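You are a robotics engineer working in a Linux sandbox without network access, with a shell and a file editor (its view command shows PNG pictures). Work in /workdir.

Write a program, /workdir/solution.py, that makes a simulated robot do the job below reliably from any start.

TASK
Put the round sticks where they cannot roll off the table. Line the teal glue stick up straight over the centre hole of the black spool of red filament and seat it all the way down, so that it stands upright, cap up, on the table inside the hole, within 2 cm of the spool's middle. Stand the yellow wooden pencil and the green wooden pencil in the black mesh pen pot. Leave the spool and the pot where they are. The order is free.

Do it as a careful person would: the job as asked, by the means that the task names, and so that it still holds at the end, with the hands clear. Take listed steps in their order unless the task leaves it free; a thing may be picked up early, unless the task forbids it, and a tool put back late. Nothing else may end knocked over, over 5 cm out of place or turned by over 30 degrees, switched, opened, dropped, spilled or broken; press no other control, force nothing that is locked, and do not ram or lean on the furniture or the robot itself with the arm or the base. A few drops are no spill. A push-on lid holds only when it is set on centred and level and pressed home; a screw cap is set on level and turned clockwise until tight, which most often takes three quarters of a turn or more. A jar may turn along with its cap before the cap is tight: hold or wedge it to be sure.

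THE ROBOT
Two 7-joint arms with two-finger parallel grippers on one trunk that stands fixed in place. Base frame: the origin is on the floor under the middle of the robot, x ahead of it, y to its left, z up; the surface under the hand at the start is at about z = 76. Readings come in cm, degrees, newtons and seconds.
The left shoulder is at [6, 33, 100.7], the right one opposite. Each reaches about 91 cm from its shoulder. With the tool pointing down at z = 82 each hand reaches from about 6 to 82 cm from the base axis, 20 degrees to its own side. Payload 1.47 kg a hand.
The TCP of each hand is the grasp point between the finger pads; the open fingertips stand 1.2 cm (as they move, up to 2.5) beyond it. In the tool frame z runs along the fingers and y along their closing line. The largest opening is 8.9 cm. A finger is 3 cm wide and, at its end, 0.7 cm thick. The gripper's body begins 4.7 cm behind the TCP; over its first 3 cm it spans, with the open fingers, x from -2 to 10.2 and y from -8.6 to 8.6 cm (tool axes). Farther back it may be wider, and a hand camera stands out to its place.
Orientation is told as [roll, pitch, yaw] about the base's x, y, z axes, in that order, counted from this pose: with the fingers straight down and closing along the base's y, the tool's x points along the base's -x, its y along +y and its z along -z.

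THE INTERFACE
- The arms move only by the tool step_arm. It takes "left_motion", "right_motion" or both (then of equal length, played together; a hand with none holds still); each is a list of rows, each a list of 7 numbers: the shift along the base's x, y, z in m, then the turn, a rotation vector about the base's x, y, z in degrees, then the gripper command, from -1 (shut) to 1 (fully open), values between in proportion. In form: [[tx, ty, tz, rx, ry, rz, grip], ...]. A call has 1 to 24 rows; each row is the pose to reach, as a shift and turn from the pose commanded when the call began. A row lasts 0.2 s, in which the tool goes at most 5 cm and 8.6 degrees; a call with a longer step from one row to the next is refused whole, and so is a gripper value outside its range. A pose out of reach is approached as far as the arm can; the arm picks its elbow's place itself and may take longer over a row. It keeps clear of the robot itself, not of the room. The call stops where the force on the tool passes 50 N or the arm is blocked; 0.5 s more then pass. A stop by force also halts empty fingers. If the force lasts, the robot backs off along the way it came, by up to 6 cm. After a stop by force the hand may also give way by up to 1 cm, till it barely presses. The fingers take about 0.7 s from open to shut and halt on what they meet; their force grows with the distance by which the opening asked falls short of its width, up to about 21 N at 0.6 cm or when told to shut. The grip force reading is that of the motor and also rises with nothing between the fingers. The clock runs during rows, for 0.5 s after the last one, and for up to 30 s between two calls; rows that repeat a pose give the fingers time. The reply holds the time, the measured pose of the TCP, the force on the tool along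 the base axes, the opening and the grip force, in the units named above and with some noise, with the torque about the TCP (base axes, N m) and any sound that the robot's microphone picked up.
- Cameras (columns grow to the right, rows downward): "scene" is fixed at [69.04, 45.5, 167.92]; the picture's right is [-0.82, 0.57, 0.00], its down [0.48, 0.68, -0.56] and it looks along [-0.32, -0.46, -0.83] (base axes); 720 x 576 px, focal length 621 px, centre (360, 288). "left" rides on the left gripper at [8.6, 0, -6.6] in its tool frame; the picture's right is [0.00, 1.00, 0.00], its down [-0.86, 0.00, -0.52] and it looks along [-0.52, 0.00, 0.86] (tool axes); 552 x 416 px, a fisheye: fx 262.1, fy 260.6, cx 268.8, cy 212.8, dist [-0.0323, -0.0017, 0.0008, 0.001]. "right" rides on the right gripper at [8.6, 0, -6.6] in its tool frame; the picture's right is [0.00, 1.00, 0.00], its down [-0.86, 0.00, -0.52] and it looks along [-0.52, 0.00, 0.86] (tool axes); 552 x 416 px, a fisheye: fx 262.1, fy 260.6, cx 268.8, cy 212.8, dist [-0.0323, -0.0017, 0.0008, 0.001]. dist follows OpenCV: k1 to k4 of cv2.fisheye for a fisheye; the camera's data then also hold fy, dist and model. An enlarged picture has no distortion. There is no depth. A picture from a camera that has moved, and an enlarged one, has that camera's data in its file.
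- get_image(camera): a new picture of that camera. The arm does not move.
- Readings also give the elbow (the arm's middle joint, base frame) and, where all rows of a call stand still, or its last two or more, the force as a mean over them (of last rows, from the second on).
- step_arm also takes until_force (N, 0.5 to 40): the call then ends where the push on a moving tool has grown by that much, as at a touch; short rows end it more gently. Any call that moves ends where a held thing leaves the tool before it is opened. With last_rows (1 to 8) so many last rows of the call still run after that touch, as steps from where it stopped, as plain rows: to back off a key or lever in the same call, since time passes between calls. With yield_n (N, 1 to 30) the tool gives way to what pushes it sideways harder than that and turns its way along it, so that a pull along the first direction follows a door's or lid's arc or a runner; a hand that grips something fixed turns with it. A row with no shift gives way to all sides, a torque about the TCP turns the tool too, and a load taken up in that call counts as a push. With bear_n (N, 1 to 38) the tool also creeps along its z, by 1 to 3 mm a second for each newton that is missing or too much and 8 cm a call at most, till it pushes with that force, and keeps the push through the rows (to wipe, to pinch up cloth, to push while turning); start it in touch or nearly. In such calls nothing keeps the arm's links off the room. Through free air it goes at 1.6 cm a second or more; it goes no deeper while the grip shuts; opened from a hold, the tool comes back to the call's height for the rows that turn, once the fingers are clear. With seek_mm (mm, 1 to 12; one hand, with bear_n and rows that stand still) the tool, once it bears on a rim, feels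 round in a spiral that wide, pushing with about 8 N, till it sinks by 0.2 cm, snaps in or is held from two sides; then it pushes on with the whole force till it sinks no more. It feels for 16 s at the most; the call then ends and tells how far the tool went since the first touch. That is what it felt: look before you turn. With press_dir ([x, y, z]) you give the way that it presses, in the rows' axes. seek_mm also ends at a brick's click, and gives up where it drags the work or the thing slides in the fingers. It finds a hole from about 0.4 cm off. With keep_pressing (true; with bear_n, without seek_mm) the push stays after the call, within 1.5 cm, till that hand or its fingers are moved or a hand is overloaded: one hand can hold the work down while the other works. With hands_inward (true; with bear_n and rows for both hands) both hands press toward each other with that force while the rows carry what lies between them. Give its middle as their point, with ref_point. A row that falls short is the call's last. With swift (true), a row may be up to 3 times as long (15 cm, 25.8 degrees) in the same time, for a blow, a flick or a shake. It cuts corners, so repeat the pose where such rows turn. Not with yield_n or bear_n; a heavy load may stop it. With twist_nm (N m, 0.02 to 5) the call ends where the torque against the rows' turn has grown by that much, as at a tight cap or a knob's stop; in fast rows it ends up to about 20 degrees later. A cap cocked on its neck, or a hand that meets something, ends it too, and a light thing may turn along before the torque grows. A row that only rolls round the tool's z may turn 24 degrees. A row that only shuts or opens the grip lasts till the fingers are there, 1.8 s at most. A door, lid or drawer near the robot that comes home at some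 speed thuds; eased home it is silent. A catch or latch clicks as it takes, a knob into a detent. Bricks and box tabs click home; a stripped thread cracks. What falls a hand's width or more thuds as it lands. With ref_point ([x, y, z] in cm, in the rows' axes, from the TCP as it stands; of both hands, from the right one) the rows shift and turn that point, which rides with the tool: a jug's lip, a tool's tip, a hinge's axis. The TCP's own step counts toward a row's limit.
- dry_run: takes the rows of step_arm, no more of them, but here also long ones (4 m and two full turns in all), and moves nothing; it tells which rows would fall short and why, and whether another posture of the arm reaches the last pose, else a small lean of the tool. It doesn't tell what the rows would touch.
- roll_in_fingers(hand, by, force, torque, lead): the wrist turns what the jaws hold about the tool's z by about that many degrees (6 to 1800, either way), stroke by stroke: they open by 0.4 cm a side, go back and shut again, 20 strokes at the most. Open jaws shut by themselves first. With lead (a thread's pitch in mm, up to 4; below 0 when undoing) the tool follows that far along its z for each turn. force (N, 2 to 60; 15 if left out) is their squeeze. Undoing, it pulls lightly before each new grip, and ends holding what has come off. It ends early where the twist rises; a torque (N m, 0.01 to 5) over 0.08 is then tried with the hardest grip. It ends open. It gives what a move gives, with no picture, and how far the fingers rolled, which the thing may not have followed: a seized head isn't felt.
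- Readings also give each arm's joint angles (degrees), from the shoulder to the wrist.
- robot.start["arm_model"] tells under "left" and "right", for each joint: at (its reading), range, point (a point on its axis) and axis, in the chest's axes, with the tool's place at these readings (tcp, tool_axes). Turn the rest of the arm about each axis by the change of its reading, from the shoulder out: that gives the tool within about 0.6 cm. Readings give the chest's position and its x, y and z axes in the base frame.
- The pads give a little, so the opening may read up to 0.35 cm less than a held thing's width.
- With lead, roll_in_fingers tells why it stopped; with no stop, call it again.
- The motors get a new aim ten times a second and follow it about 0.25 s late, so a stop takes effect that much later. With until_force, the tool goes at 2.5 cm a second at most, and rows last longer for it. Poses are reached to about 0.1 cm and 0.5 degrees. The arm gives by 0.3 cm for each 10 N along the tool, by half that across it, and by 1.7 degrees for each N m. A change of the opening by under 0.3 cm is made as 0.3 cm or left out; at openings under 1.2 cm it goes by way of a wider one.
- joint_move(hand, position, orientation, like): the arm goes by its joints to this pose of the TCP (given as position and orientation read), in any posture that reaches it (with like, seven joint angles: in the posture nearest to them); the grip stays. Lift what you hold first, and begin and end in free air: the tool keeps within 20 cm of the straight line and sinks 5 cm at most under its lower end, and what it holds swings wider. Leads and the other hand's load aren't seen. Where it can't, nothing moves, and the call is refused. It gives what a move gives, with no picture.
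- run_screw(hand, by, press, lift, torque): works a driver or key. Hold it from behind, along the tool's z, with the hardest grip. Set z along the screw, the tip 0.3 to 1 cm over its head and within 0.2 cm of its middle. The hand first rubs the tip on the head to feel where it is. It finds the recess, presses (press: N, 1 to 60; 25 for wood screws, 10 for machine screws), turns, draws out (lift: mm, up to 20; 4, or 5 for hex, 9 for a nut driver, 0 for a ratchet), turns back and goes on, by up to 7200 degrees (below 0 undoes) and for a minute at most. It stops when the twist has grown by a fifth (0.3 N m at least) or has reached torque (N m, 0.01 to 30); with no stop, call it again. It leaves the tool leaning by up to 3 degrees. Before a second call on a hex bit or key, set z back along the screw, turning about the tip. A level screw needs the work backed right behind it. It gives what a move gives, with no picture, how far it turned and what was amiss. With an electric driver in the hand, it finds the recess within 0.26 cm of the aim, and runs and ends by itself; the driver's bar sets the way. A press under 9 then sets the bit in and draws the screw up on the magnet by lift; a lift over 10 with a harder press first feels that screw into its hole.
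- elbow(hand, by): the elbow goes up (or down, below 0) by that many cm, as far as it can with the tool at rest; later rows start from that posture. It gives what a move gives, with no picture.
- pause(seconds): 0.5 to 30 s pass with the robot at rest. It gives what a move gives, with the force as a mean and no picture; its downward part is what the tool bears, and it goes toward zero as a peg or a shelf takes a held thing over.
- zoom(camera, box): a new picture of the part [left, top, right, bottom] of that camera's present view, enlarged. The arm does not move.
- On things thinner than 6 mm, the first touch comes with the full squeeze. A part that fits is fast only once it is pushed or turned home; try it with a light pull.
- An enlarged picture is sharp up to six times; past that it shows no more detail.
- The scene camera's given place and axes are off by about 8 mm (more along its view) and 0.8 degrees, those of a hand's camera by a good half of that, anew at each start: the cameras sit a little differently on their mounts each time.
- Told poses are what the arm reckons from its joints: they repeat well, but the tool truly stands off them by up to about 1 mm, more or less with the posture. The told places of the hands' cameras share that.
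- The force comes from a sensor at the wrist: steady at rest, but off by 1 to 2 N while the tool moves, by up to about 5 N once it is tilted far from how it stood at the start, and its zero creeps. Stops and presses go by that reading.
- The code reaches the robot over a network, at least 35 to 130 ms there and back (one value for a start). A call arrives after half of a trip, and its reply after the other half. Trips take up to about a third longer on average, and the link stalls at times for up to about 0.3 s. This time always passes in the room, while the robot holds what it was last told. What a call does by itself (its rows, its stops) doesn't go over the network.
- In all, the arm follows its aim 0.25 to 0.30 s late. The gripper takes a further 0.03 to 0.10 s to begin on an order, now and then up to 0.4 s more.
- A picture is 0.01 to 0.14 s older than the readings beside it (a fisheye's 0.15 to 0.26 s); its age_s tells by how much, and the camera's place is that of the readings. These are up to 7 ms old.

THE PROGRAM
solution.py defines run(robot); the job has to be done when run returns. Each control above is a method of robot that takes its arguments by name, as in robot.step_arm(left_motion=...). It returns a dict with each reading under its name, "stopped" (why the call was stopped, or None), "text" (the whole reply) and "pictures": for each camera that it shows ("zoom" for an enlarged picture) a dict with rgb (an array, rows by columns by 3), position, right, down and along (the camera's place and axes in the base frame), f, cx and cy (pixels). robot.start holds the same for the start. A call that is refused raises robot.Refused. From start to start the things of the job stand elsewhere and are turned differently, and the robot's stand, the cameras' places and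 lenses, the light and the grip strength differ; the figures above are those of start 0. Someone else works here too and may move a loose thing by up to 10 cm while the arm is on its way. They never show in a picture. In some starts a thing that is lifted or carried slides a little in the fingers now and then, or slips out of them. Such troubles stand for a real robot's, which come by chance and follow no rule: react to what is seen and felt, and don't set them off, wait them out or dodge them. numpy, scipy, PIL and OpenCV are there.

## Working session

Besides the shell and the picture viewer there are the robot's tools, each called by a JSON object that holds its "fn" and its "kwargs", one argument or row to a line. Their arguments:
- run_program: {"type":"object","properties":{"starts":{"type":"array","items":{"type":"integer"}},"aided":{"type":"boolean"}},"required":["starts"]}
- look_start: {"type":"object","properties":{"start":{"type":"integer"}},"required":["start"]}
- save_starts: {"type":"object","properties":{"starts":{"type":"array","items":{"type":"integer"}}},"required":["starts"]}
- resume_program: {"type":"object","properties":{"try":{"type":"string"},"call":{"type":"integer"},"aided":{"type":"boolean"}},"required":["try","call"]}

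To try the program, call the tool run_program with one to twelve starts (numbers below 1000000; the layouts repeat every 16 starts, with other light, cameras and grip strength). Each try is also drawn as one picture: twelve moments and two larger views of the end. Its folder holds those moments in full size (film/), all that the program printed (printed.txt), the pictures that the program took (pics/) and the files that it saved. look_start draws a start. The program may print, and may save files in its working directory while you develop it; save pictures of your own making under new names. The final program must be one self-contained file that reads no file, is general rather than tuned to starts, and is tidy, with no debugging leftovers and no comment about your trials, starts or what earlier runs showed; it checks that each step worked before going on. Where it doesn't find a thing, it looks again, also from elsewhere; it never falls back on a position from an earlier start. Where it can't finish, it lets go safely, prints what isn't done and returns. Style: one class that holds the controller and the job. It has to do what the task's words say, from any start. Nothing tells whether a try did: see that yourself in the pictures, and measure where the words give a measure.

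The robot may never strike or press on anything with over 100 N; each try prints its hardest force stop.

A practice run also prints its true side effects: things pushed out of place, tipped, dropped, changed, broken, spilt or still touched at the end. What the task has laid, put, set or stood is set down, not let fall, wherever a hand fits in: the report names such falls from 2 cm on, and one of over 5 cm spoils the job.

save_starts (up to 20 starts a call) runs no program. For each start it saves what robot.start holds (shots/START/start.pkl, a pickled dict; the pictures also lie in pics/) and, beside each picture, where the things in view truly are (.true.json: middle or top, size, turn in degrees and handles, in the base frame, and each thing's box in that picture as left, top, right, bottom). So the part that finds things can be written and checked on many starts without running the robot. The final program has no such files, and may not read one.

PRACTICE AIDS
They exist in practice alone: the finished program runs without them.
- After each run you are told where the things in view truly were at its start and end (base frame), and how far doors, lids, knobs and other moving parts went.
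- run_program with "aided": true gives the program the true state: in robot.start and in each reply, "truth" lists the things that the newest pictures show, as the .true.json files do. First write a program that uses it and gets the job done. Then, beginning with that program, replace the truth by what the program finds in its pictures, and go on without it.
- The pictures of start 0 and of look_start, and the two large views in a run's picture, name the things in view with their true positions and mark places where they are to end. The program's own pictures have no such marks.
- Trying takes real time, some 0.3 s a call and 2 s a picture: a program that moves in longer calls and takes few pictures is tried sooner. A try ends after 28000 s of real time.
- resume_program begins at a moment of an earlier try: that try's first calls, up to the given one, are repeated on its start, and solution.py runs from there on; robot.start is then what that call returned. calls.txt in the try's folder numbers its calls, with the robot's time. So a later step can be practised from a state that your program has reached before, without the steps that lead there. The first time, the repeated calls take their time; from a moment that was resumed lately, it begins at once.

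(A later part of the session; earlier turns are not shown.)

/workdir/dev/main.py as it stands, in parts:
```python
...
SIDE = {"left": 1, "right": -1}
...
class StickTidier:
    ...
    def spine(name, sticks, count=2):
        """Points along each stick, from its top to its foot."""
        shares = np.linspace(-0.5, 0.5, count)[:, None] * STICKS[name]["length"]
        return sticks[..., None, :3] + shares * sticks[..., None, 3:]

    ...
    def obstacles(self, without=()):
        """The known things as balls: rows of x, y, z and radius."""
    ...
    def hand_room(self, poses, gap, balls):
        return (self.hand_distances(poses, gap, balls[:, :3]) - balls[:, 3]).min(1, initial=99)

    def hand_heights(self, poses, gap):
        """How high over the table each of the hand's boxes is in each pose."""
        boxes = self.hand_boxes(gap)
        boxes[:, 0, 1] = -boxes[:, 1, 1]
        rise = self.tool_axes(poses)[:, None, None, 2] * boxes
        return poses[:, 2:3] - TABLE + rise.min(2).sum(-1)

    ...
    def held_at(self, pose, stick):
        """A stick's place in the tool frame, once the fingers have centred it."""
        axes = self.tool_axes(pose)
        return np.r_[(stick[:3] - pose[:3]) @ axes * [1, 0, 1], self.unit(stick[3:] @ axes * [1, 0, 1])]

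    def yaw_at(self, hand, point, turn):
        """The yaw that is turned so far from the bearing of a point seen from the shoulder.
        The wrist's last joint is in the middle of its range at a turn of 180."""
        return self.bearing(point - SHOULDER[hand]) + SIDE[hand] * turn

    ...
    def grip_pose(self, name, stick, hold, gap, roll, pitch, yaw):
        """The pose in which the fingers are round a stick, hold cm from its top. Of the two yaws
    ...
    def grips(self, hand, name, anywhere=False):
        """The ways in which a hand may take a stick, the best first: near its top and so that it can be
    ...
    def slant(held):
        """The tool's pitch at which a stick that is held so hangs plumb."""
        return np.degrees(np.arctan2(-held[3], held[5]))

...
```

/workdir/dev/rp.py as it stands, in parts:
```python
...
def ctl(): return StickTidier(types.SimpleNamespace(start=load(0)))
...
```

```bash
cd /workdir/dev; sed -n 420,800p main.py
```

```text
                          lambda sticks: self.leaning(name, sticks)))
        if name in self.places and self.ranges[name] < np.inf:
            kinds.append(([self.places[name]], [0.25, 0.25, 0, 0.03, 0.03, 0], 0.06, self.straightened))
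        best, best_merit = None, SURE
        for sticks, spread, handicap, settle in kinds:
            sticks = np.reshape(sticks, (-1, 6))
            if handicap == PERCHED:
                sticks = sticks[self.on_top(name, sticks)]
            if handicap == FREE:
                sticks = sticks[np.linalg.norm(sticks - self.places.get(name, np.inf), axis=1) < 25]
            if len(sticks):
                stick = self.refine(score, views, sticks[:30000], np.diag(spread), settle)
                worse, better = sorted(self.stick_match(view, name, stick)[0] for view in views)
                merit = worse + (0 if handicap == FREE else 0.7 * (better - worse)) - handicap
                merit += self.plausibility(name, stick)[0]
                if merit > best_merit:
                    best, best_merit = stick[0], merit
        return best

    def find_clutter(self, views):
        """Points on the far part of the table, and stacked over them, that no view shows to be free."""
        feet = self.table_grid(2.5, TABLE).reshape(-1, 3)
        apart = np.linalg.norm(feet[:, None, :2] - self.obstacles()[:, :2], axis=-1).min(1, initial=99)
        points = feet[(feet[:, 0] > 52) & (apart > 3.5), None] + np.outer([1.0, 4.5, 8.0, 11.5], UP)
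        covered = np.all([self.sample(view, "bare", points) < 0.75 for view in views], 0)
        return points[np.logical_and.accumulate(covered, axis=1)]

    # ------------------------------------------------------------------ keeping track of things

    @staticmethod
    def spine(name, sticks, count=2):
        """Points along each stick, from its top to its foot."""
        shares = np.linspace(-0.5, 0.5, count)[:, None] * STICKS[name]["length"]
        return sticks[..., None, :3] + shares * sticks[..., None, 3:]

    def shift(self, name, old, new):
        """How far apart two places of a thing are; a pencil may point either way."""
        if name in HOLDERS:
            return np.linalg.norm(new - old)
        old, new = self.spine(name, old), self.spine(name, new)
        return np.min([np.linalg.norm(new - ends, axis=-1).max(-1)
                       for ends in ((old, old[::-1]) if "pencil" in name else (old,))], 0)

    def observe(self, names=THINGS, views=None):
        """Looks for these things and returns the ones seen. A sighting from afar doesn't replace a nearer
        one that it agrees with; one that disagrees needs both cameras, or a clear and near view."""
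        views = views or self.look()
        seen = set()
        for name in names:
            find, match = ((self.find_holder, self.holder_match) if name in HOLDERS
                           else (self.find_stick, self.stick_match))
            place, old = find(name, views), self.places.get(name)
            if place is None:
                continue
            matches = np.array([match(view, name, place[None])[0] for view in views])
            ranges = np.array([np.linalg.norm(place[:3] - view["origin"]) for view in views])[matches > SEEN]
            if not len(ranges):
                continue
            agrees = old is not None and self.shift(name, old, place) < (ranges.min() / NEAR) ** 2
            clear = matches.max() > SURE and (old is None or name in HOLDERS or ranges.min() < NEAR)
            if agrees or clear or len(ranges) > 1:
                seen.add(name)
                if "pencil" in name and old is not None and place[3:] @ old[3:] < 0:
                    place[3:] *= -1
                if not agrees or ranges.min() < 1.2 * self.ranges[name]:
                    self.places[name], self.ranges[name] = place, ranges.min()
        return seen

    def in_place(self, name):
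        """Whether a stick was last seen standing in its holder."""
        spec = STICKS[name]
        if name not in self.places or spec["holder"] not in self.places:
            return False
        holder, axis = HOLDERS[spec["holder"]], self.places[name][3:]
        if (abs(axis[2]) if "pencil" in name else -axis[2]) < np.cos(np.radians(spec["most_lean"])):
            return False
        foot = min(self.spine(name, self.places[name]), key=lambda end: end[2])
        at_rim = foot + axis * (holder["top"] - foot[2]) / axis[2]
        off_centre = np.linalg.norm((np.array([foot, at_rim]) - self.places[spec["holder"]])[:, :2], axis=1)
        return foot[2] < holder["floor"] + 2.0 and off_centre.max() < spec["most_off"]

    def obstacles(self, without=()):
        """The known things as balls: rows of x, y, z and radius."""
        balls = [np.zeros((0, 4))]
        for name, place in self.places.items():
            if name in without:
                continue
            if name in STICKS:
                points, radius = self.spine(name, place, 18), STICKS[name]["radius"]
            else:
                holder, radius = HOLDERS[name], 0.3
                rim = self.ring(int(5 * holder["radius"])) * (holder["radius"] - radius)
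                top = holder["top"] - TABLE - radius
                walls = [rim + level * UP for level in np.linspace(0.5, top, int(top / 2) + 1)]
                points = place + np.concatenate(walls + [self.ring(16) * (holder["bore"] + radius) + top * UP])
            balls.append(np.c_[points, np.full(len(points), radius)])
        return np.concatenate(balls)

    # ------------------------------------------------------------------ planning

    def hand_boxes(self, gap):
        """The hand as boxes in the tool frame, mirrored in y: low and high corners, fingers first."""
        inner, tip = gap / 2, self.finger_reach(gap)
        return np.array([[[-1.5, inner, tip - 2.2], [1.5, inner + 0.8, tip]],
                         [[-1.6, inner, tip - 6.0], [1.6, inner + 1.9, tip - 2.2]],
                         [[-1.0, 0.0, -10.5], [1.0, inner + 4.2, tip - 5.5]],
                         [[-2.0, 0.0, -7.7], [2.0, 5.2, -4.7]],
                         [[-6.5, 0.0, -12.0], [10.8, 2.0, -7.5]],
                         [[3.8, 0.0, -12.0], [10.8, 2.0, -4.7]],
                         [[-4.5, 0.0, -30.0], [4.5, 5.2, -7.7]],
                         [[-11.5, 0.0, -30.0], [11.5, 10.0, -19.0]]])

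    def hand_distances(self, poses, gap, points):
        """How far each point is from the hand in each pose."""
        local = ((points - poses[:, None, :3]) @ self.tool_axes(poses)).astype(np.float32)
        local[..., 1] = np.abs(local[..., 1])
        squares = [np.square(local - np.clip(local, low, high)).sum(-1)
                   for low, high in self.hand_boxes(gap).astype(np.float32)]
        return np.sqrt(np.min(squares, 0))

    def hand_room(self, poses, gap, balls):
        return (self.hand_distances(poses, gap, balls[:, :3]) - balls[:, 3]).min(1, initial=99)

    def hand_heights(self, poses, gap):
        """How high over the table each of the hand's boxes is in each pose."""
        boxes = self.hand_boxes(gap)
        boxes[:, 0, 1] = -boxes[:, 1, 1]
        rise = self.tool_axes(poses)[:, None, None, 2] * boxes
        return poses[:, 2:3] - TABLE + rise.min(2).sum(-1)

    def tip_height(self, pose, gap):
        """How high the fingertips are over the table, or over the spool when they are above it."""
        spool, height = HOLDERS["spool"], self.hand_heights(pose[None], gap)[0, 0]
        off_centre = np.linalg.norm((pose[:3] - self.places.get("spool", np.inf))[:2])
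        if off_centre < spool["radius"] + 2 and pose[2] > spool["top"] + 0.5:
            return height - (spool["top"] + 0.05 - TABLE)
        return height

    def stick_room(self, name, sticks, balls):
        """How far each of these poses of a stick is from the nearest ball."""
        offsets = balls[:, :3] - sticks[:, None, :3]
        half = STICKS[name]["length"] / 2 - STICKS[name]["radius"]
        along = np.clip(np.sum(offsets * sticks[:, None, 3:], -1, keepdims=True), -half, half)
        distances = np.linalg.norm(offsets - along * sticks[:, None, 3:], axis=-1) - balls[:, 3]
        return distances.min(1, initial=99) - STICKS[name]["radius"]

    def carried(self, poses, held):
        """Where a stick that is held so in the tool frame is in each pose."""
        axes = self.tool_axes(poses)
        return np.c_[poses[:, :3] + axes @ held[:3], axes @ held[3:]]

    def held_at(self, pose, stick):
        """A stick's place in the tool frame, once the fingers have centred it."""
        axes = self.tool_axes(pose)
        return np.r_[(stick[:3] - pose[:3]) @ axes * [1, 0, 1], self.unit(stick[3:] @ axes * [1, 0, 1])]

    def yaw_at(self, hand, point, turn):
        """The yaw that is turned so far from the bearing of a point seen from the shoulder.
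        The wrist's last joint is in the middle of its range at a turn of 180."""
        return self.bearing(point - SHOULDER[hand]) + SIDE[hand] * turn

    def strain(self, hand, poses):
        """A cost for poses that stretch, fold or wind up the arm, or that went wrong before."""
        wrist = np.linalg.norm(poses[:, :3] - 24.7 * self.tool_axes(poses)[..., 2] - SHOULDER[hand], axis=1)
        turn = SIDE[hand] * (poses[:, 5] - self.yaw_at(hand, poses[:, :3], 0))
        cost = np.interp(wrist, [5, 35, 56, 67, 90], [5, 0, 0, 2, 15])
        cost += np.maximum(np.abs(turn - 180) - 145, 0) / 30
        for pose in self.failed_poses:
            cost += 3 * np.exp(-np.sum(((poses - pose) / [2, 2, 20, 15, 15, 25]) ** 2, 1))
        return cost

    def crowding(self, poses, gap):
        """A cost for poses in which the hand may meet something unknown."""
        near = self.clutter[np.linalg.norm(self.clutter - poses[:, :3].mean(0), axis=1) < 38]
        return np.sqrt(np.clip(1 - self.hand_distances(poses, gap, near) / 2.5, 0, 1).sum(1))

    def setbacks(self, name):
        """How many poses went wrong near a stick."""
        return sum(np.linalg.norm((pose - self.places[name])[:3]) < 10 for pose in self.failed_poses)

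    def grip_pose(self, name, stick, hold, gap, roll, pitch, yaw):
        """The pose in which the fingers are round a stick, hold cm from its top. Of the two yaws
        in line with a stick that isn't upright, the nearer one is taken."""
        if abs(stick[5]) < 0.985:
            yaw += (self.bearing(stick[3:]) - yaw + 90) % 180 - 90
        pose = np.r_[stick[:3] + (hold - STICKS[name]["length"] / 2) * stick[3:], roll, pitch, yaw]
        pose[:3] -= 1.1 * self.tool_axes(pose)[:, 2]
        pose[2] -= min(self.tip_height(pose, gap), 0)
        return pose

    def grips(self, hand, name, anywhere=False):
        """The ways in which a hand may take a stick, the best first: near its top and so that it can be
        stood up, or else anywhere along it. The fingers open less round one that lies or gave trouble."""
        spec, stick = STICKS[name], self.places[name]
        ends = (1, -1) if "pencil" in name and not anywhere else (1,)
        holds = spec["length"] * np.array([0.5, 0.3, 0.7, 0.1, 0.9]) if anywhere else spec["holds"]
        turns = range(30, 331, 30) if abs(stick[5]) >= 0.985 else (60, 180, 300)
        gaps = spec["gaps"][-1:] if self.setbacks(name) else spec["gaps"][-2 if abs(stick[5]) < 0.2 else 0:]
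        balls, found = self.obstacles(without=[name]), []
        for gap in gaps:
            tilts, options = [(0, 0), (0, -20), (0, 20), (0, 45)], []
            if anywhere and "pencil" not in name and gap == gaps[-1]:
                tilts += [(-16, 0), (16, 0)]
            for end, hold, tilt, turn in itertools.product(ends, holds, tilts, turns):
                turned = stick * [1, 1, 1, end, end, end]
                pose = self.grip_pose(name, turned, hold, gap, *tilt, self.yaw_at(hand, stick[:3], turn))
                held = self.held_at(pose, turned)
                clears_palm = self.spine(name, held)[:, 2].min() > -4.2
                if clears_palm and (anywhere or -50 < self.slant(held) - spec["leans"][0] < 79):
                    options.append({"end": end, "hold": hold, "gap": gap, "pose": pose, "held": held})
            if not options:
                continue
            poses = np.array([option["pose"] for option in options])
            room = np.min([self.hand_room(poses + np.r_[rise * UP, 0, 0, 0], gap, balls) for rise in (0, 3, 7)], 0)
            room = np.minimum(room, self.hand_heights(poses, gap)[:, 2:].min(1))
            costs = (self.strain(hand, poses) + self.crowding(poses, gap) + 1.5 * np.maximum(2.5 - room, 0)
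                     + np.abs(poses[:, 3:]) @ [1 / 6, 1 / 8, 1 / 600] - SIDE[hand] * stick[1] / 40)
            for option, cost, clear in zip(options, costs, room > 0.0):
                if clear:
                    cost += 0.9 * abs(holds[0] - option["hold"]) + 0.6 * (gaps[0] - gap)
                    found.append({**option, "cost": cost})
        return sorted(found, key=lambda option: option["cost"])

    @staticmethod
    def slant(held):
        """The tool's pitch at which a stick that is held so hangs plumb."""
        return np.degrees(np.arctan2(-held[3], held[5]))

    def seats(self, hand, name, held, yaw_now):
        """The ways in which a held stick may be stood in its holder, the best first."""
        spec = STICKS[name]
        holder, centre = HOLDERS[spec["holder"]], self.places[spec["holder"]]
        depth, gap = holder["top"] - holder["floor"], spec["gaps"][0]
        balls, others = self.obstacles(without=[name]), self.obstacles(without=[name, *HOLDERS])
        inside = others[np.linalg.norm(others[:, :2] - centre[:2], axis=1) < holder["radius"] + 3.5]
        offsets = np.r_[[0 * UP], 0.8 * self.ring(8), 1.4 * self.ring(12)] if len(inside) else [0 * UP]
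        lean, turn, x, y = np.array([(lean, turn, *offset[:2]) for lean in spec["leans"]
                                     for turn in range(20, 341, 20) for offset in offsets]).T
        poses = np.c_[np.zeros((len(lean), 4)), self.slant(held) - lean, self.yaw_at(hand, centre, turn)]
        sticks = self.carried(poses, held)
        axes = sticks[:, 3:]
        span = axes * depth / axes[:, 2:]
        feet = np.c_[centre[0] + x, centre[1] + y, np.full(len(x), holder["floor"] + depth / 2)] - span / 2
        poses[:, :3] = feet - self.spine(name, sticks)[:, 1]
        draw = np.c_[span / depth, np.zeros((len(span), 3))]
        over = poses + draw * (inside[:, 2].max(initial=holder["top"]) + 2.5 - holder["floor"])
        back = poses - np.c_[6 * self.tool_axes(poses)[..., 2], np.zeros((len(span), 3))]

        off_centre = np.linalg.norm((np.array([feet, feet + span]) - centre)[..., :2], axis=-1).max(0)
        play = np.minimum(holder["bore"] - spec["radius"] - off_centre,
                          self.stick_room(name, self.carried(poses, held), others) + 0.7)
        room = np.min([self.hand_room(way, gap, balls) for way in (poses, poses + 4 * draw, back)], 0)
        room = np.minimum(room, self.hand_heights(poses, gap).min(1))
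        costs = (self.strain(hand, poses) + self.strain(hand, over) + self.crowding(poses, gap) / 2
                 + 3 * np.maximum(1.6 - play, 0) + 1.5 * np.maximum(2.5 - room, 0)
                 + np.abs(poses[:, 5] - yaw_now) / 200 + np.abs(turn - 180) * np.abs(poses[:, 4]) / 6000)
        found, turns = [], set()
        for index in np.argsort(costs):
            if room[index] > 0.0 and play[index] > 0.0 and turn[index] not in turns:
                turns.add(turn[index])
                found.append({"over": over[index], "pose": poses[index], "back": back[index], "cost": costs[index]})
        return found

    def clear_height(self, leg, gap, load):
        """The lowest height at which a hand clears all known things on a leg between two poses. It also
        keeps well over anything that may lie on the table, unless it has a load and no clutter is near."""
        balls = self.obstacles(without=[load["name"]] if load else [])
        clutter = np.c_[self.clutter, np.full(len(self.clutter), 2.5)]
        poses = np.r_[leg[:1], self.between(leg, 2.0, 8.0)]
        for height in TABLE + np.arange(4, 37):
            poses[:, 2] = height
            heights = self.hand_heights(poses, gap)
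            room = min(self.hand_room(poses, gap, balls).min(), heights.min())
            headroom = min(heights[:, :2].min() - 3, heights[:, 3:].min() - 11)
            if load:
                name, sticks = load["name"], self.carried(poses, load["held"])
                lowest = self.spine(name, sticks)[..., 2].min() - TABLE
                room = min(room, self.stick_room(name, sticks, balls).min() - 1.5, lowest)
                aside = min(self.hand_room(poses, gap, clutter).min(), self.stick_room(name, sticks, clutter).min())
                headroom = max(min(headroom, lowest - 2.5), aside)
            if min(room, headroom) > 1.9:
                break
        return height

    def route(self, start, goal, gap, load=None):
        """Way points from start to goal that keep clear of everything. A load goes as low as it can
        on each leg, so that it would not fall far."""
        span = max(np.linalg.norm((goal - start)[:2]) / 3, np.linalg.norm((goal - start)[3:]) / 25)
        ways = np.linspace(start, goal, 2 + (min(int(span), 7) if load else 0))
        heights = [self.clear_height(ways[index:index + 2], gap, load) for index in range(len(ways) - 1)]
        ways[:, 2] = np.maximum([start[2], *heights], [*heights, goal[2]]).clip(min(start[2], goal[2]))
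        return [*ways, goal]

    def reachable(self, hand, ways):
        poses = self.between([self.pose(hand), *ways], 80.0, 60.0)
        try:
            return "would fall short" not in self.robot.dry_run(**self.motion(hand, poses[:24]))["text"]
        except self.robot.Refused:
            return False

    def reachable_seat(self, hand, load, before=(), margin=0.0):
        """The best seat for a load that the arm gets to after the given way points, with so much
        reach to spare, or None."""
        start = before[-1] if len(before) else self.pose(hand)
        for seat in self.seats(hand, load["name"], load["held"], start[5])[:8]:
            over = seat["over"] + np.r_[margin * self.unit(seat["over"][:3] - SHOULDER[hand]), 0, 0, 0]
            route = self.route(start, over, 2 * STICKS[load["name"]]["radius"], load)
            if self.reachable(hand, [*before, *route, seat["pose"], seat["back"]]):
                return seat
        return None

    @staticmethod
    def varied(grips):
        """The first of these grips at each tilt of the hand, with up to three different yaws."""
        chosen = []
        for grip in grips:
            yaws = [other["pose"][5] for other in chosen if np.all(other["pose"][3:5] == grip["pose"][3:5])]
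            if len(yaws) < 3 and all(abs(yaw - grip["pose"][5]) > 5 for yaw in yaws):
                chosen.append(grip)
        return chosen

    def approach(self, hand, name, grip):
        """The way points to a grip, or None if the arm doesn't get there. The other hand makes way."""
        self.make_way(hand, [self.places[name], self.places[STICKS[name]["holder"]]])
        ways = [*self.route(self.pose(hand), self.above(grip["pose"], STAGES[0]), grip["gap"]), grip["pose"]]
        return ways if self.reachable(hand, ways) else None

    def grip_to_put_in(self, name):
        """A hand and a grip with which a stick can be both taken and put in, or None."""
        grips = {hand: [] for hand in SIDE}
        for hand in SIDE:
            for grip in self.varied(self.grips(hand, name)):
                for seat in self.seats(hand, name, grip["held"], grip["pose"][5])[:1]:
                    grips[hand].append({**grip, "cost": grip["cost"] + seat["cost"]})
            grips[hand].sort(key=lambda grip: grip["cost"])
        hands = sorted((hand for hand in SIDE if grips[hand]), key=lambda hand: grips[hand][0]["cost"])
        for margin, hand in itertools.product((1.5, 0.0), hands):
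            for grip in grips[hand]:
                ways = self.approach(hand, name, grip)
                if ways and self.reachable_seat(hand, {"name": name, **grip}, ways, margin):
                    return hand, grip
        self.failed_poses += [grip["pose"] for hand in hands for grip in grips[hand]]
        return None

    def grip_to_move(self, name):
        """A hand and a grip with which a stick can be taken to a place with more room, or None."""
        stick = self.places[name]
        spots = np.array([np.r_[FREE_STRIP, y, TABLE + 2, stick[3:]] for y in range(-45, 46, 3)])
        room = self.stick_room(name, spots, self.obstacles(without=[name]))
        shift = (spots - stick)[np.argmin(np.abs(spots[:, 1] - stick[1]) + 10 * np.maximum(7 - room, 0))]
        if np.linalg.norm(shift[:2]) < 4:
            return None
        options = [(hand, grip) for hand in SIDE for grip in self.varied(self.grips(hand, name, anywhere=True))]
        for hand, grip in sorted(options, key=lambda option: option[1]["cost"])[:24]:
            ways, aside = self.approach(hand, name, grip), grip["pose"] + shift
            onward = self.route(grip["pose"], aside, grip["gap"], {"name": name, **grip})
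            if ways and self.reachable(hand, ways + onward):
                return hand, {**grip, "aside": aside}
        return None

    def choose_grip(self, name):
        """A hand and a grip for a stick. One that can't be put in from where it is, or that has given
        trouble there, is to be moved first."""
        for choose in (self.grip_to_put_in, self.grip_to_move)[::1 if self.setbacks(name) < 2 else -1]:
            if choice := choose(name):
                return choice
        raise RuntimeError("no hand has room and reach to take it")

    # ------------------------------------------------------------------ moving

    def command(self, control, **arguments):
        """Calls one of the robot's moving controls and keeps its readings. A refusal is a setback like any other."""
        try:
            self.state = control(**arguments)
        except self.robot.Refused as refusal:
            raise RuntimeError(refusal) from refusal

    def pose(self, hand):
        pose = np.r_[self.state[f"{hand}_position"], self.state[f"{hand}_orientation"]]
        pose[5] += 360 * round((self.yaw[hand] - pose[5]) / 360)
        return pose
```

```bash
cd /workdir/dev; sed -n 800,1140p main.py; cat force3.py; cat rp.py; cat edit.py
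```

```text
        return pose

    def gap(self, hand):
        return self.state[f"{hand}_finger_gap"]

    def joints(self, hand):
        return self.state[f"{hand}_joint angles"]

    @staticmethod
    def above(pose, rise):
        return pose + [0, 0, rise, 0, 0, 0]

    @staticmethod
    def between(ways, step, turn, eased=False):
        """Poses through the way points, at most step (cm) and turn (degrees) apart."""
        poses = []
        for start, end in zip(ways, ways[1:]):
            span = max(np.linalg.norm((end - start)[:3]) / step, np.linalg.norm((end - start)[3:]) / turn)
            shares = np.linspace(0, 1, int(span * (1.5 if eased else 1)) + 2)[1:, None]
            poses.append(start + (end - start) * (shares ** 2 * (3 - 2 * shares) if eased else shares))
        return np.concatenate(poses)

    def motion(self, hand, poses):
        """These poses as the rows of a call."""
        start = self.pose(hand)
        turns = Rotation.from_matrix(self.tool_axes(poses) @ self.tool_axes(start).T).as_rotvec(degrees=True)
        for index in range(1, len(turns)):
            options = turns[index] + np.outer([-360, 0, 360], self.unit(turns[index]))
            turns[index] = options[np.argmin(np.linalg.norm(options - turns[index - 1], axis=1))]
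        rows = np.c_[(poses - start)[:, :3] / 100, turns, np.full(len(poses), self.grip[hand])]
        return {f"{hand}_motion": rows.tolist()}

    def play(self, hand, poses, **guard):
        """Runs a hand through poses. Returns whether its guard ended that early; raises for other stops."""
        for first in range(0, len(poses), 20):
            part = poses[first:first + 20]
            self.command(self.robot.step_arm, **self.motion(hand, part), **guard)
            self.yaw[hand] = part[:, 5].mean()
            stopped, now = self.state["stopped"], self.pose(hand)
            if stopped and guard and "changed by as much" in stopped:
                return True
            if stopped:
                raise RuntimeError(stopped)
            if (np.linalg.norm((now - part[-1])[:3]) > 1.0
                    or np.abs(self.tool_axes(now) - self.tool_axes(part[-1])).max() > 0.08):
                self.failed_poses.append(poses[-1])
                raise RuntimeError(f"the {hand} arm fell short of its aim")
        return False

    def move(self, hand, *ways):
        self.play(hand, self.between([self.pose(hand), *ways], 4.3, 7.0, eased=True))

    def travel(self, hand, goal):
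        self.move(hand, *self.route(self.pose(hand), goal, self.gap(hand)))

    def carry(self, hand, goal):
        """Takes the held stick to a pose, at a slow and even pace."""
        ways = self.route(self.pose(hand), goal, self.gap(hand), self.load)
        self.play(hand, self.between([self.pose(hand), *ways], 2.5, 6.5))

    def feel(self, hand, goal, step=0.5):
        """Moves slowly toward a pose; returns whether the hand touched something on the way."""
        return self.play(hand, self.between([self.pose(hand), goal], step, 2.0), until_force=TOUCH)

    def set_gap(self, hand, gap):
        self.grip[hand] = min(2 * gap / WIDE_OPEN - 1, 1.0)
        self.command(self.robot.step_arm, **self.motion(hand, self.pose(hand)[None]))

    def rise(self, hand, height):
        """Goes straight up to a height, or as far toward it as the arm can."""
        if self.pose(hand)[2] < height:
            with contextlib.suppress(RuntimeError):
                self.move(hand, self.above(self.pose(hand), height - self.pose(hand)[2]))

    def swing(self, hand, goal, joints):
        """Goes by the joints to a pose high over the table, into the posture nearest to these angles."""
        self.command(self.robot.joint_move, hand=hand, position=goal[:3].tolist(),
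                     orientation=goal[3:].tolist(), like=joints)
        self.yaw[hand] = goal[5]

    def park(self, hand):
        """Brings an empty hand to its rest pose, open and in its usual posture."""
        self.rise(hand, TABLE + 24)
        self.set_gap(hand, WIDE_OPEN)
        with contextlib.suppress(RuntimeError):
            self.travel(hand, REST[hand])
        if np.abs(np.subtract(self.joints(hand), REST_JOINTS)).max() > 45:
            self.rise(hand, TABLE + 32)
            with contextlib.suppress(RuntimeError):
                self.swing(hand, REST[hand], REST_JOINTS)

    def make_way(self, hand, places):
        """Puts a hand at rest, and the other one where it can watch these places from aside."""
        other = OTHER[hand]
        aside = REST[other].copy()
        aside[1] = SIDE[other] * max(abs(aside[1]), *(SIDE[other] * place[1] + 30 for place in places))
        for who, goal in ((other, aside), (hand, REST[hand])):
            if np.abs(self.pose(who) - goal).max() > 2:
                with contextlib.suppress(RuntimeError):
                    self.travel(who, goal)

    # ------------------------------------------------------------------ the job

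    def calibrate(self, hand):
        """Turns a hand about its camera, takes a picture each time and fits the camera's mounting to them."""
        rest, side, pictures = REST[hand], SIDE[hand], []
        camera = rest[:3] + self.tool_axes(rest) @ CAMERA_ON_TOOL
        for turn in ([10 * side, 10, 0], [-10 * side, 0, 60 * side], rest[3:]):
            pose = np.r_[0, 0, 0, turn]
            with contextlib.suppress(RuntimeError):
                self.move(hand, np.r_[camera - self.tool_axes(pose) @ CAMERA_ON_TOOL, turn])
            self.command(self.robot.pause, seconds=0.5)
            pictures.append(self.picture(hand))
        self.mount_error[hand] = self.fit_mount(hand, pictures, self.pose(hand))

    def look_closely(self, point):
        """Looks at a point on the table from near by, with the hand on its side."""
        hand = "left" if point[1] > 0 else "right"
        self.make_way(hand, [point])
        yaw = self.yaw_at(hand, point, 40)
        reach = (point - 9 * self.heading(yaw) - SHOULDER[hand])[:2]
        spot = SHOULDER[hand][:2] + self.unit(reach) * np.clip(np.linalg.norm(reach), 30, 56)
        self.travel(hand, np.r_[spot, TABLE + 25, 0, 0, yaw])
        return self.observe()

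    def survey(self, names):
        """Looks over the table, and again from other places for any of these things that isn't seen
        or is seen at its holder without standing in it. What stays unseen is forgotten."""
        for hand in SIDE:
            if np.abs(self.pose(hand) - REST[hand]).max() > 2:
                self.park(hand)
        views = self.look()
        seen = self.observe(views=views)
        self.clutter = self.find_clutter(views)
        for name in names:
            home = self.places.get(STICKS[name]["holder"]) if name in STICKS else None
            doubtful = (name in seen and home is not None and not self.in_place(name)
                        and np.linalg.norm((self.places[name][:3] - home)[:2]) < 7)
            if name in seen and not doubtful:
                continue
            for point in [place[:3] for place in (self.places.get(name), home) if place is not None] + LOOKOUTS:
                try:
                    seen |= self.look_closely(point)
                except RuntimeError as trouble:
                    print(f"Looking for the {name}: {trouble}")
                if name in seen:
                    break
            else:
                self.places.pop(name, None)

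    def peek(self, hand, name):
        """Shifts and turns the watching hand until it sees a thing that was hidden from it."""
        start = self.pose(hand)
        for change in ([12, 0, 0, 0, 0, 25 * SIDE[hand]], [-3, 0, 8, 0, 0, -20 * SIDE[hand]]):
            with contextlib.suppress(RuntimeError):
                self.move(hand, start + change)
            if name in self.observe([name]):
                break

    def holding(self, hand, name):
        return self.grip[hand] == -1 and abs(self.gap(hand) / (2 * STICKS[name]["radius"]) - 0.97) < 0.35

    def pick_up(self, hand, name, grip):
        """Comes down on a stick in stages, aiming anew at each, and shuts the fingers on it."""
        pose, ends, axis = grip["pose"], [1, 1, 1] + [grip["end"]] * 3, self.places[name][3:]
        self.travel(hand, self.above(np.r_[min(pose[0], FAR), pose[1:]], STAGES[0]))
        self.set_gap(hand, grip["gap"])
        for rise in STAGES:
            if (rise < STAGES[0] or pose[0] > FAR) and self.feel(hand, self.above(pose, rise)):
                self.failed_poses.append(pose)
                raise RuntimeError("the hand met something on its way down")
            for _ in range(5):
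                if name not in self.observe(THINGS if rise == STAGES[0] else [name]):
                    raise RuntimeError("it is no longer in sight")
                if self.in_place(name):
                    return
                aimed = pose
                pose = self.grip_pose(name, self.places[name] * ends, grip["hold"], grip["gap"], *pose[3:])
                change = (pose - aimed)[:3] @ self.tool_axes(pose)
                if np.linalg.norm(change) > 2.5 or abs(pose[5] - aimed[5]) > 15 or axis @ self.places[name][3:] < 0.7:
                    raise RuntimeError("it is not where it was seen before")
                if abs(change[1]) < 0.25 and abs(change[0]) < 0.5:
                    break
                self.feel(hand, self.above(pose, rise))
        tips_down = self.tip_height(pose, grip["gap"]) < 0.3
        self.feel(hand, self.above(pose, -0.6 if tips_down else 0), 0.3)
        if tips_down and 0.35 < self.pose(hand)[2] - pose[2] < STICKS[name]["radius"] + 0.5:
            self.failed_poses.append(pose)
            raise RuntimeError("the fingers cannot get far enough round it")
        self.set_gap(hand, 0)
        if not self.holding(hand, name):
            self.failed_poses.append(pose)
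            self.set_gap(hand, grip["gap"])
            raise RuntimeError("the fingers did not close on it")
        self.load = {"name": name, "held": self.held_at(self.pose(hand), self.places[name] * ends),
                     "from": self.pose(hand), "joints": self.joints(hand)}

    def measure_load(self, view, pose):
        """How the held stick sits in the fingers, from where its colour begins and ends in the hand's own
        view. It can only slide along itself and turn about the closing line; shadow counts neither way."""
        spec, held = STICKS[self.load["name"]], self.load["held"]
        colour, start, end = spec["paint"]
        axes = self.tool_axes(pose)
        camera = (view["origin"] - pose[:3]) @ axes * [1, 0, 1]
        step, angles = 0.25, np.arange(0, 78, 0.25)
        rays = np.c_[-np.sin(np.radians(angles)), 0 * angles, np.cos(np.radians(angles))]
        points = pose[:3] + (camera + np.multiply.outer([9, 13, 22], rays)) @ axes.T
        painted, dark = (self.sample(view, layer, points).max(0) for layer in (colour, "dark"))
        evidence = step * np.cumsum(2 * painted - 1 + dark * (1 - painted))

        slide, turn = (part.reshape(-1, 1) for part in np.meshgrid(np.arange(-3, 3.01, 0.1), np.arange(-70, 70.1, 1)))
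        pivot = held[:3] + held[3:] * ((1.6 * UP - held[:3]) @ held[3:])
        turns = Rotation.from_euler("y", turn, degrees=True)
        middle, axis = pivot + turns.apply(held[:3] - pivot + slide * held[3:]), turns.apply(held[3:])
        corners = np.array([middle + along * axis + np.cross(axis, [0, side * spec["radius"], 0]) - camera
                            for along in (start, end) for side in (-1, 1)])
        seen_at = np.degrees(np.arctan2(-corners[..., 0], corners[..., 2]))
        scores = np.interp(seen_at.max(0), angles, evidence) - np.interp(seen_at.min(0), angles, evidence)
        best = np.argmax(scores - (1.5 * np.abs(slide) + 0.25 * np.abs(turn))[:, 0])
        return np.r_[middle[best], axis[best]]

    def check_load(self, hand):
        """Makes sure of the held stick, and sees where the other things are now."""
        name, views = self.load["name"], self.look()
        if not self.holding(hand, name):
            raise RuntimeError("it slipped out of the fingers")
        self.load["held"] = self.measure_load(views[list(SIDE).index(hand)], self.pose(hand))
        return self.observe([other for other in THINGS if other != name], views)

    def put_in(self, hand, name):
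        """Carries the held stick over its holder, lowers it until its foot touches the floor and lets go."""
        holder = STICKS[name]["holder"]
        self.move(hand, self.above(self.pose(hand), 2))
        self.check_load(hand)
        for turn in range(7):
            seat = self.reachable_seat(hand, self.load)
            if seat is None:
                self.failed_poses.append(self.load["from"])
                raise RuntimeError(f"the hand has no room or reach at the {holder}")
            aimed, centre = self.carried(seat["pose"][None], self.load["held"])[0], self.places[holder]
            self.carry(hand, seat["over"])
            if holder not in self.check_load(hand) and turn == 0:
                self.peek(OTHER[hand], holder)
            stick = self.carried(seat["pose"][None], self.load["held"])[0]
            if self.shift(name, aimed, stick) + self.shift(holder, centre, self.places[holder]) > 0.5 + 0.2 * turn:
                continue
            down = np.r_[stick[3:], 0, 0, 0]
            touched = self.feel(hand, seat["pose"] - 1.5 * down) or self.feel(hand, seat["pose"] + 1.8 * down, 0.3)
            self.observe([holder])
            if (touched and self.pose(hand)[2] < seat["pose"][2] + 1.8 and self.holding(hand, name)
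                    and self.shift(holder, centre, self.places[holder]) < 2):
                return self.let_go(hand)
            self.failed_poses.append(seat["pose"])
            self.move(hand, seat["over"])
            self.check_load(hand)
        raise RuntimeError(f"it would not go into the {holder}")

    def open_fingers(self, hand):
        """Frees the held stick, and notes where it left the hand."""
        name, held = self.load["name"], self.load["held"]
        self.places[name], self.ranges[name] = self.carried(self.pose(hand)[None], held)[0], np.inf
        self.load = None
        self.set_gap(hand, STICKS[name]["gaps"][0])

    def let_go(self, hand):
        """Opens the fingers and draws them back along themselves."""
        self.open_fingers(hand)
        pose = self.pose(hand)
        self.move(hand, pose - np.r_[6 * self.tool_axes(pose)[:, 2], 0, 0, 0])

    def set_down(self, hand, pose):
        """Sets the held stick down under a pose, or else straight below the hand."""
        over = self.above(pose, 3)
        try:
            if not self.reachable(hand, self.route(self.pose(hand), over, self.gap(hand), self.load)):
                self.rise(hand, TABLE + 34)
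                self.swing(hand, np.r_[over[:2], TABLE + 26, over[3:]], self.load["joints"])
            self.carry(hand, over)
        except RuntimeError as trouble:
            print(f"Setting the {self.load['name']} down: {trouble}")
        if self.holding(hand, self.load["name"]):
            self.feel(hand, self.above(self.pose(hand), TABLE - self.pose(hand)[2]), 0.4)
            self.let_go(hand)

    def put_away(self, name):
        """One attempt at a stick; it ends with a close look at the result and an empty hand."""
        hand, grip = self.choose_grip(name)
        try:
            self.pick_up(hand, name, grip)
            if self.load and "aside" in grip:
                self.set_down(hand, grip["aside"])
            elif self.load:
                self.put_in(hand, name)
                pose = self.pose(hand)
                with contextlib.suppress(RuntimeError):
                    self.travel(hand, np.r_[pose[:2], TABLE + 26, 0, 0.4 * pose[4], pose[5]])
                self.set_gap(hand, WIDE_OPEN)
                self.observe()
        finally:
            if self.load and self.holding(hand, name):
                with contextlib.suppress(RuntimeError):
                    self.set_down(hand, self.load["from"])
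            if self.load:
                self.open_fingers(hand)
            self.park(hand)

    def next_stick(self, attempts):
        """The glue stick first, then the pencil that is nearer to the pot; failed ones wait their turn."""
        def order(name):
            way = np.linalg.norm(self.places[name][:3] - self.places[STICKS[name]["holder"]])
            return attempts[name] // 3, "pencil" in name, way

        return min((name for name in STICKS if attempts[name] < ATTEMPTS and not self.in_place(name)
                    and name in self.places and STICKS[name]["holder"] in self.places), key=order, default=None)

    def do_job(self):
        for hand in SIDE:
            self.park(hand)
        for hand in SIDE:
            self.calibrate(hand)
        attempts = dict.fromkeys(STICKS, 0)
        self.survey(THINGS)
        while name := self.next_stick(attempts):
            attempts[name] += 1
            try:
                self.put_away(name)
            except RuntimeError as trouble:
                print(f"The {name}: {trouble}")
            self.survey([STICKS[name]["holder"], name])
        for hand in SIDE:
            self.park(hand)
        for name, spec in STICKS.items():
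            if not self.in_place(name):
                print(f"Not done: the {name} does not stand in the {spec['holder']}.")


def run(robot):
    StickTidier(robot).do_job()


# ---------------- stress test: topple the glue stick at random places, then recover it
G = 'glue stick'
class Forced(Dbg):
    taking = False
    def in_place(s, name): return not s.taking and super().in_place(name)
    def topple(s, home):
        s.taking = True; s.failed_poses = []
        try:
            hand, grip = s.grip_to_put_in(G); s.pick_up(hand, G, grip)
        finally: s.taking = False
        s.move(hand, s.above(s.pose(hand), 7)); p = s.pose(hand)
        for _ in range(300):
            anchor = home if s.rng.random() < .35 else s.places['spool']
            g = p.copy(); g[3:5] = s.heading(s.rng.uniform(0, 360))[:2] * s.rng.uniform(17, 25); g[5] += s.rng.uniform(-40, 40)
            foot = anchor[:3] + s.heading(s.rng.uniform(0, 360)) * 19 * np.sqrt(s.rng.random()); foot[2] = TABLE + 1.2
            g[:3] += foot - s.spine(G, s.carried(g[None], s.load['held']))[0, 1]
            st = s.carried(g[None], s.load['held'])
            if not 42 < foot[0] < 68 or s.stick_room(G, st, s.obstacles([G]))[0] < 1 or s.hand_room(g[None], 8, s.obstacles([G]))[0] < 1: continue
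            if s.stick_room(G, st, np.c_[s.clutter, 0 * s.clutter[:, 0]])[0] < 2 or (foot[0] > s.scale[0] - 5 and foot[1] > s.scale[1] - 6): continue
            if s.reachable(hand, s.route(p, g, 2.4, s.load)): break
        s.carry(hand, g); s.log('TEST drop', np.round(g, 1))
        s.open_fingers(hand); s.set_gap(hand, WIDE_OPEN); s.move(hand, s.above(s.pose(hand), 6)); s.park(hand)
    def do_job(s):
        s.rng = np.random.default_rng(); s.scale = (59.4, 28.5)
        for hand in SIDE: s.park(hand)
        for hand in SIDE: s.calibrate(hand)
        s.survey(THINGS); home = s.places[G]
        for cycle in range(N):
            try: s.topple(home)
            except RuntimeError as e:
                s.log('RESULT harness trouble', e); s.load = None; s.park('left')
            s.survey(['spool', G]); first = s.places.get(G); notes = []
            while G in s.places and not s.in_place(G) and len(notes) < ATTEMPTS:
                try: s.put_away(G); notes.append('ok')
                except RuntimeError as e: notes.append(str(e)[-40:])
                s.survey(['spool', G])
            s.log('RESULT', s.in_place(G), None if first is None else np.round(first, 1), notes)
            if not s.in_place(G): break
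Dbg = Forced
import sys,glob,pickle,types,time,os
from geo import *
from main import *
np.set_printoptions(precision=2,suppress=True,linewidth=200)
def run_dirs(*pre): return sorted(sum([glob.glob(f'/workdir/runs/{a}*') for a in pre],[]))
def shots(d):
    S=pickle.load(open(d+'/shots.pkl','rb')); F=sorted([f for f in glob.glob(d+'/pics/*.png') if not os.path.basename(f).startswith('000')],key=lambda f:int(os.path.basename(f).split('_')[0]))
    assert len(F)==len(S),(len(F),len(S))
    for s,f in zip(S,F): s['file']=f; assert s['hand'] in os.path.basename(f)
    return S
def ctl(): return StickTidier(types.SimpleNamespace(start=load(0)))
def view(c,s): return c.make_view(s['hand'],loadpic(s['file']))
s=open('/workdir/dev/main.py').read()
def sub(a,b):
    global s
    assert s.count(a)==1,(s.count(a),a)
    s=s.replace(a,b)
def between(a,b,new):
    global s
    i=s.index(a); j=s.index(b,i); s=s[:i]+new+s[j:]
def save(): open('/workdir/dev/main.py','w').write(s)
```

```bash
cd /workdir/dev; cat dbg.py | head -80; grep -h "RESULT\|STOP\|ASIDE" ../runs/027_start0/log.txt; cat > v_tmp.py <<'E'
from rp import *
c=ctl()
G='glue stick'
c.places={'spool':np.array([56.5,7.6,76]),'pot':np.array([57.3,-23.2,76]),G:np.array([45,-9,77.22,-.6,-.8,0])}
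for hand in SIDE:
    print(hand,[(np.round(g['pose']),round(g['cost'],1)) for g in c.grips(hand,G)])
    for turn in (60,180,300):
        for tilt in [(0,0),(0,-20),(0,20),(0,45)]:
            p=c.grip_pose(G,c.places[G],2.9,3.5,*tilt,c.yaw_at(hand,c.places[G][:3],turn))
            held=c.held_at(p,c.places[G])
            print(turn,tilt,p,'slant',round(c.slant(held)),'palm',c.spine(G,held)[:,2].min(),'room',c.hand_room(p[None],3.5,c.obstacles([G])),c.hand_heights(p[None],3.5))
E
python3 v_tmp.py
```

```text
# ---------------- development wrapper
import traceback, time, pickle
np.set_printoptions(precision=2, suppress=True, linewidth=220)
class Spy:
    def __init__(s, robot):
        s._r = robot; s.start = robot.start; s.Refused = robot.Refused; s.n = 0; s.truth = []; s.f = open('log.txt', 'w'); s.t = 0; s.shots = []; s.last = []
    def log(s, *a):
        print(f'[{len(s.shots)} {s.t:.0f}]', *a, file=s.f, flush=True)
    def __getattr__(s, k):
        def call(**kw):
            s.n += k != "dry_run"
            try: r = getattr(s._r, k)(**kw)
            except s.Refused as e:
                s.log('REFUSED', k, str(e)[:200]); raise
            s.t = r.get('time_s', s.t)
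            if k == 'get_image' and r.get('truth') is not None:
                s.truth = (s.truth if kw['camera'] == 'right' else []) + r['truth']; s.last = r['truth']
            if k == 'dry_run' and 'short' in r['text']: s.log('  dry', r['text'][:170])
            if r.get('stopped') and 'changed by as much' not in r['stopped']: s.log('STOP', r['stopped'][:70], [r.get(h + x) for h in SIDE if h + '_motion' in kw for x in ('_position', '_orientation', '_finger_gap')])
            if 'out of reach' in r.get('text', '') and k == 'step_arm': s.log('SHORT', [l for l in r['text'].split('\n') if 'out of reach' in l][0][:200])
            snd = [l for l in r.get('text', '').split('\n') if 'sound' in l or 'heard' in l]
            if snd: s.log('SOUND', snd)
            if k == 'joint_move': s.log('joint_move', r[kw['hand'] + '_joint angles'])
            return r
        return call
TN = {'spool': 'filament spool', 'pot': 'pen pot', 'glue stick': 'glue stick', 'yellow pencil': 'pencil', 'green pencil': 'pencil'}
class Dbg(StickTidier):
    def log(s, *a): s.robot.log(*a)
    def err(s, n, p):
        ts = [t for t in s.robot.truth if t['name'] == TN[n] and 'centre' in t]
        if not ts: return ''
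        t = min(ts, key=lambda t: np.linalg.norm(np.array(t['centre']) - p[:3])); d = p[:3] - t['centre']
        if n in HOLDERS: return f'e{d[:2]}'
        dz = t['foot_top_z'][1] - t['foot_top_z'][0]
        if 'pencil' in n and abs(p[5]) < .3:
            u = s.unit(p[3:] * [1, 1, 0]); return f"e[a{d@u:.2f} l{d@np.cross(UP,u):.2f} z{d[2]:.2f} y{(s.bearing(u)-t['yaw']+90)%180-90:.1f}]"
        return f"e{d} dz{abs(p[5])*STICKS[n]['length']+np.sqrt(1-min(1,p[5]**2))*2*STICKS[n]['radius']:.1f}/{dz:.1f}"
    def observe(s, names=THINGS, views=None):
        views = views or s.look(); old = dict(s.places)
        seen = super().observe(names, views); out = []
        for n in names:
            if n not in seen: out.append(f'{n[:3]} UNSEEN'); continue
            p = s.places[n]; mt = s.holder_match if n in HOLDERS else s.stick_match
            m = '/'.join(f'{mt(v, n, p[None])[0]:.2f}'[1:] for v in views)
            if p is old.get(n): out.append(f'{n[:3]}= {m}'); continue
            mv = f' MOVED{s.shift(n, old[n], p):.1f}' if n in old and s.shift(n, old[n], p) > 1.5 else ''
            out.append(f"{n[:3]}{np.round(p[:2] if n in HOLDERS else p[[0,1,2,5]],1)} r{s.ranges[n]:.0f} {m} {s.err(n, p)}{mv}{' IN' if n in STICKS and s.in_place(n) else ''}")
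        s.log('  obs', ' | '.join(out).replace('  ', ' ').replace('  ', ' ').replace('[ ', '['))
        return seen
    def choose_grip(s, name):
        h, g = super().choose_grip(name); s.log('GRIP', name, h, np.round(g['pose'], 1), 'hold', g['hold'], 'gap', g['gap'], 'cost', round(g['cost'], 1), 'ASIDE' if 'aside' in g else ''); return h, g
    def reachable_seat(s, hand, load, before=(), margin=0):
        r = super().reachable_seat(hand, load, before, margin)
        if not len(before): s.log(' seat', r and (np.round(r['pose'], 1), round(float(r['cost']), 1)))
        return r
    def check_load(s, hand):
        old = s.load['held']; r = super().check_load(hand); n = s.load['name']; h = s.load['held']; p = s.carried(s.pose(hand)[None], h)[0]
        s.log(f" held {h[[0,2]]} slant {s.slant(h):.1f} was {old[[0,2]]} {s.slant(old):.1f} z{s.pose(hand)[2]:.0f}", s.err(n, p), 'SLID' if s.shift(n, old, h) > 1 else ''); return r
    def feel(s, hand, goal, step=0.5):
        r = super().feel(hand, goal, step)
        if r: s.log(f" touch z{s.pose(hand)[2]:.2f} goal {goal[2]:.2f} F", s.state[hand + '_force'], 'J', [round(j) for j in s.state[hand + '_joint angles']])
        return r
    def set_gap(s, hand, gap):
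        super().set_gap(hand, gap)
        if gap == 0: s.log(' shut', s.gap(hand))
    def look_closely(s, point):
        s.log('LOOK', point); return super().look_closely(point)
    def set_down(s, hand, pose):
        s.log('SETDOWN', np.round(pose, 1)); super().set_down(hand, pose)
    def put_away(s, name):
        try: super().put_away(name)
        except Exception as e:
            s.log('TROUBLE', name, e); raise
    def calibrate(s, hand):
        super().calibrate(hand); s.log('cal', hand, s.mount_error[hand])
    def picture(s, hand):
        p = super().picture(hand)
        s.robot.shots.append(dict(hand=hand, t=s.robot.t, truth=s.robot.last, pose=s.pose(hand), gap=s.gap(hand), load=s.load and dict(s.load), places=dict(s.places), ranges=dict(s.ranges), mount=s.mount_error[hand]))
[32 138] RESULT True [55.4 18.6 77.2 -0.8 -0.6  0. ] ['ok']
[40 178] GRIP glue stick right [  62.7   -1.3   78.4    0.     0.  -123.6] hold 4.85 gap 3.5 cost 6.0 ASIDE
[60 223] RESULT False [62.7 -1.3 77.2 -0.6 -0.8  0. ] ['ok', 'no hand has room and reach to take it', 'no hand has room and reach to take it', 'no hand has room and reach to take it', 'no hand has room and reach to take it', 'no hand has room and reach to take it', 'no hand has room and reach to take it']
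left []
60 (0, 0) [46.17 -7.44 78.43  0.    0.   53.13] slant -90 palm 1.213921236087259 room [7.41] [[ 0.    2.2   5.5   7.13  9.93  7.13 10.13 21.43]]
60 (0, -20) [ 45.94  -7.74  78.8    0.   -20.    53.13] slant -110 palm -0.7121891714333126 room [8.26] [[-0.    2.03  5.34  6.53  6.15  3.52  8.5  16.72]]
60 (0, 20) [46.4  -7.14 78.8   0.   20.   53.13] slant -70 palm 0.6216893875367957 room [4.02] [[-0.    2.03  5.34  6.53  7.62  8.52  8.5  16.72]]
60 (0, 45) [46.64 -6.82 78.78  0.   45.   53.13] slant -45 palm -0.39631932044494533 room [-0.12] [[0.   1.48 4.24 4.69 3.49 8.79 5.04 8.09]]
180 (0, 0) [46.17 -7.44 78.43  0.    0.   53.13] slant -90 palm 1.2139212360872447 room [7.41] [[-0.    2.2   5.5   7.13  9.93  7.13 10.13 21.43]]
180 (0, -20) [ 45.94  -7.74  78.8    0.   -20.    53.13] slant -110 palm -0.7121891714333127 room [8.26] [[-0.    2.03  5.34  6.53  6.15  3.52  8.5  16.72]]
180 (0, 20) [46.4  -7.14 78.8   0.   20.   53.13] slant -70 palm 0.6216893875367957 room [4.02] [[-0.    2.03  5.34  6.53  7.62  8.52  8.5  16.72]]
180 (0, 45) [46.64 -6.82 78.78  0.   45.   53.13] slant -45 palm -0.39631932044494533 room [-0.12] [[0.   1.48 4.24 4.69 3.49 8.79 5.04 8.09]]
300 (0, 0) [ 46.17  -7.44  78.43   0.     0.   233.13] slant 90 palm 1.213921236087259 room [2.82] [[ 0.    2.2   5.5   7.13  9.93  7.13 10.13 21.43]]
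300 (0, -20) [ 46.4   -7.14  78.8    0.   -20.   233.13] slant 70 palm 0.6216893875367959 room [-0.3] [[-0.    2.03  5.34  6.53  6.15  3.52  8.5  16.72]]
300 (0, 20) [ 45.94  -7.74  78.8    0.    20.   233.13] slant 110 palm -0.712189171433313 room [7.3] [[-0.    2.03  5.34  6.53  7.62  8.52  8.5  16.72]]
300 (0, 45) [ 45.7   -8.06  78.78   0.    45.   233.13] slant 135 palm -3.154035767072482 room [8.17] [[0.   1.48 4.24 4.69 3.49 8.79 5.04 8.09]]
right []
60 (0, 0) [46.17 -7.44 78.43  0.    0.   53.13] slant -90 palm 1.213921236087259 room [7.41] [[ 0.    2.2   5.5   7.13  9.93  7.13 10.13 21.43]]
60 (0, -20) [ 45.94  -7.74  78.8    0.   -20.    53.13] slant -110 palm -0.7121891714333126 room [8.26] [[-0.    2.03  5.34  6.53  6.15  3.52  8.5  16.72]]
60 (0, 20) [46.4  -7.14 78.8   0.   20.   53.13] slant -70 palm 0.6216893875367957 room [4.02] [[-0.    2.03  5.34  6.53  7.62  8.52  8.5  16.72]]
60 (0, 45) [46.64 -6.82 78.78  0.   45.   53.13] slant -45 palm -0.39631932044494533 room [-0.12] [[0.   1.48 4.24 4.69 3.49 8.79 5.04 8.09]]
180 (0, 0) [  46.17   -7.44   78.43    0.      0.   -126.87] slant 90 palm 1.213921236087259 room [2.82] [[ 0.    2.2   5.5   7.13  9.93  7.13 10.13 21.43]]
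180 (0, -20) [  46.4    -7.14   78.8     0.    -20.   -126.87] slant 70 palm 0.6216893875367957 room [-0.3] [[-0.    2.03  5.34  6.53  6.15  3.52  8.5  16.72]]
180 (0, 20) [  45.94   -7.74   78.8     0.     20.   -126.87] slant 110 palm -0.7121891714333126 room [7.3] [[-0.    2.03  5.34  6.53  7.62  8.52  8.5  16.72]]
180 (0, 45) [  45.7    -8.06   78.78    0.     45.   -126.87] slant 135 palm -3.154035767072482 room [8.17] [[0.   1.48 4.24 4.69 3.49 8.79 5.04 8.09]]
300 (0, 0) [  46.17   -7.44   78.43    0.      0.   -306.87] slant -90 palm 1.213921236087259 room [7.41] [[ 0.    2.2   5.5   7.13  9.93  7.13 10.13 21.43]]
300 (0, -20) [  45.94   -7.74   78.8     0.    -20.   -306.87] slant -110 palm -0.7121891714333128 room [8.26] [[-0.    2.03  5.34  6.53  6.15  3.52  8.5  16.72]]
300 (0, 20) [  46.4    -7.14   78.8     0.     20.   -306.87] slant -70 palm 0.6216893875367953 room [4.02] [[-0.    2.03  5.34  6.53  7.62  8.52  8.5  16.72]]
300 (0, 45) [  46.64   -6.82   78.78    0.     45.   -306.87] slant -45 palm -0.3963193204449458 room [-0.12] [[0.   1.48 4.24 4.69 3.49 8.79 5.04 8.09]]
```

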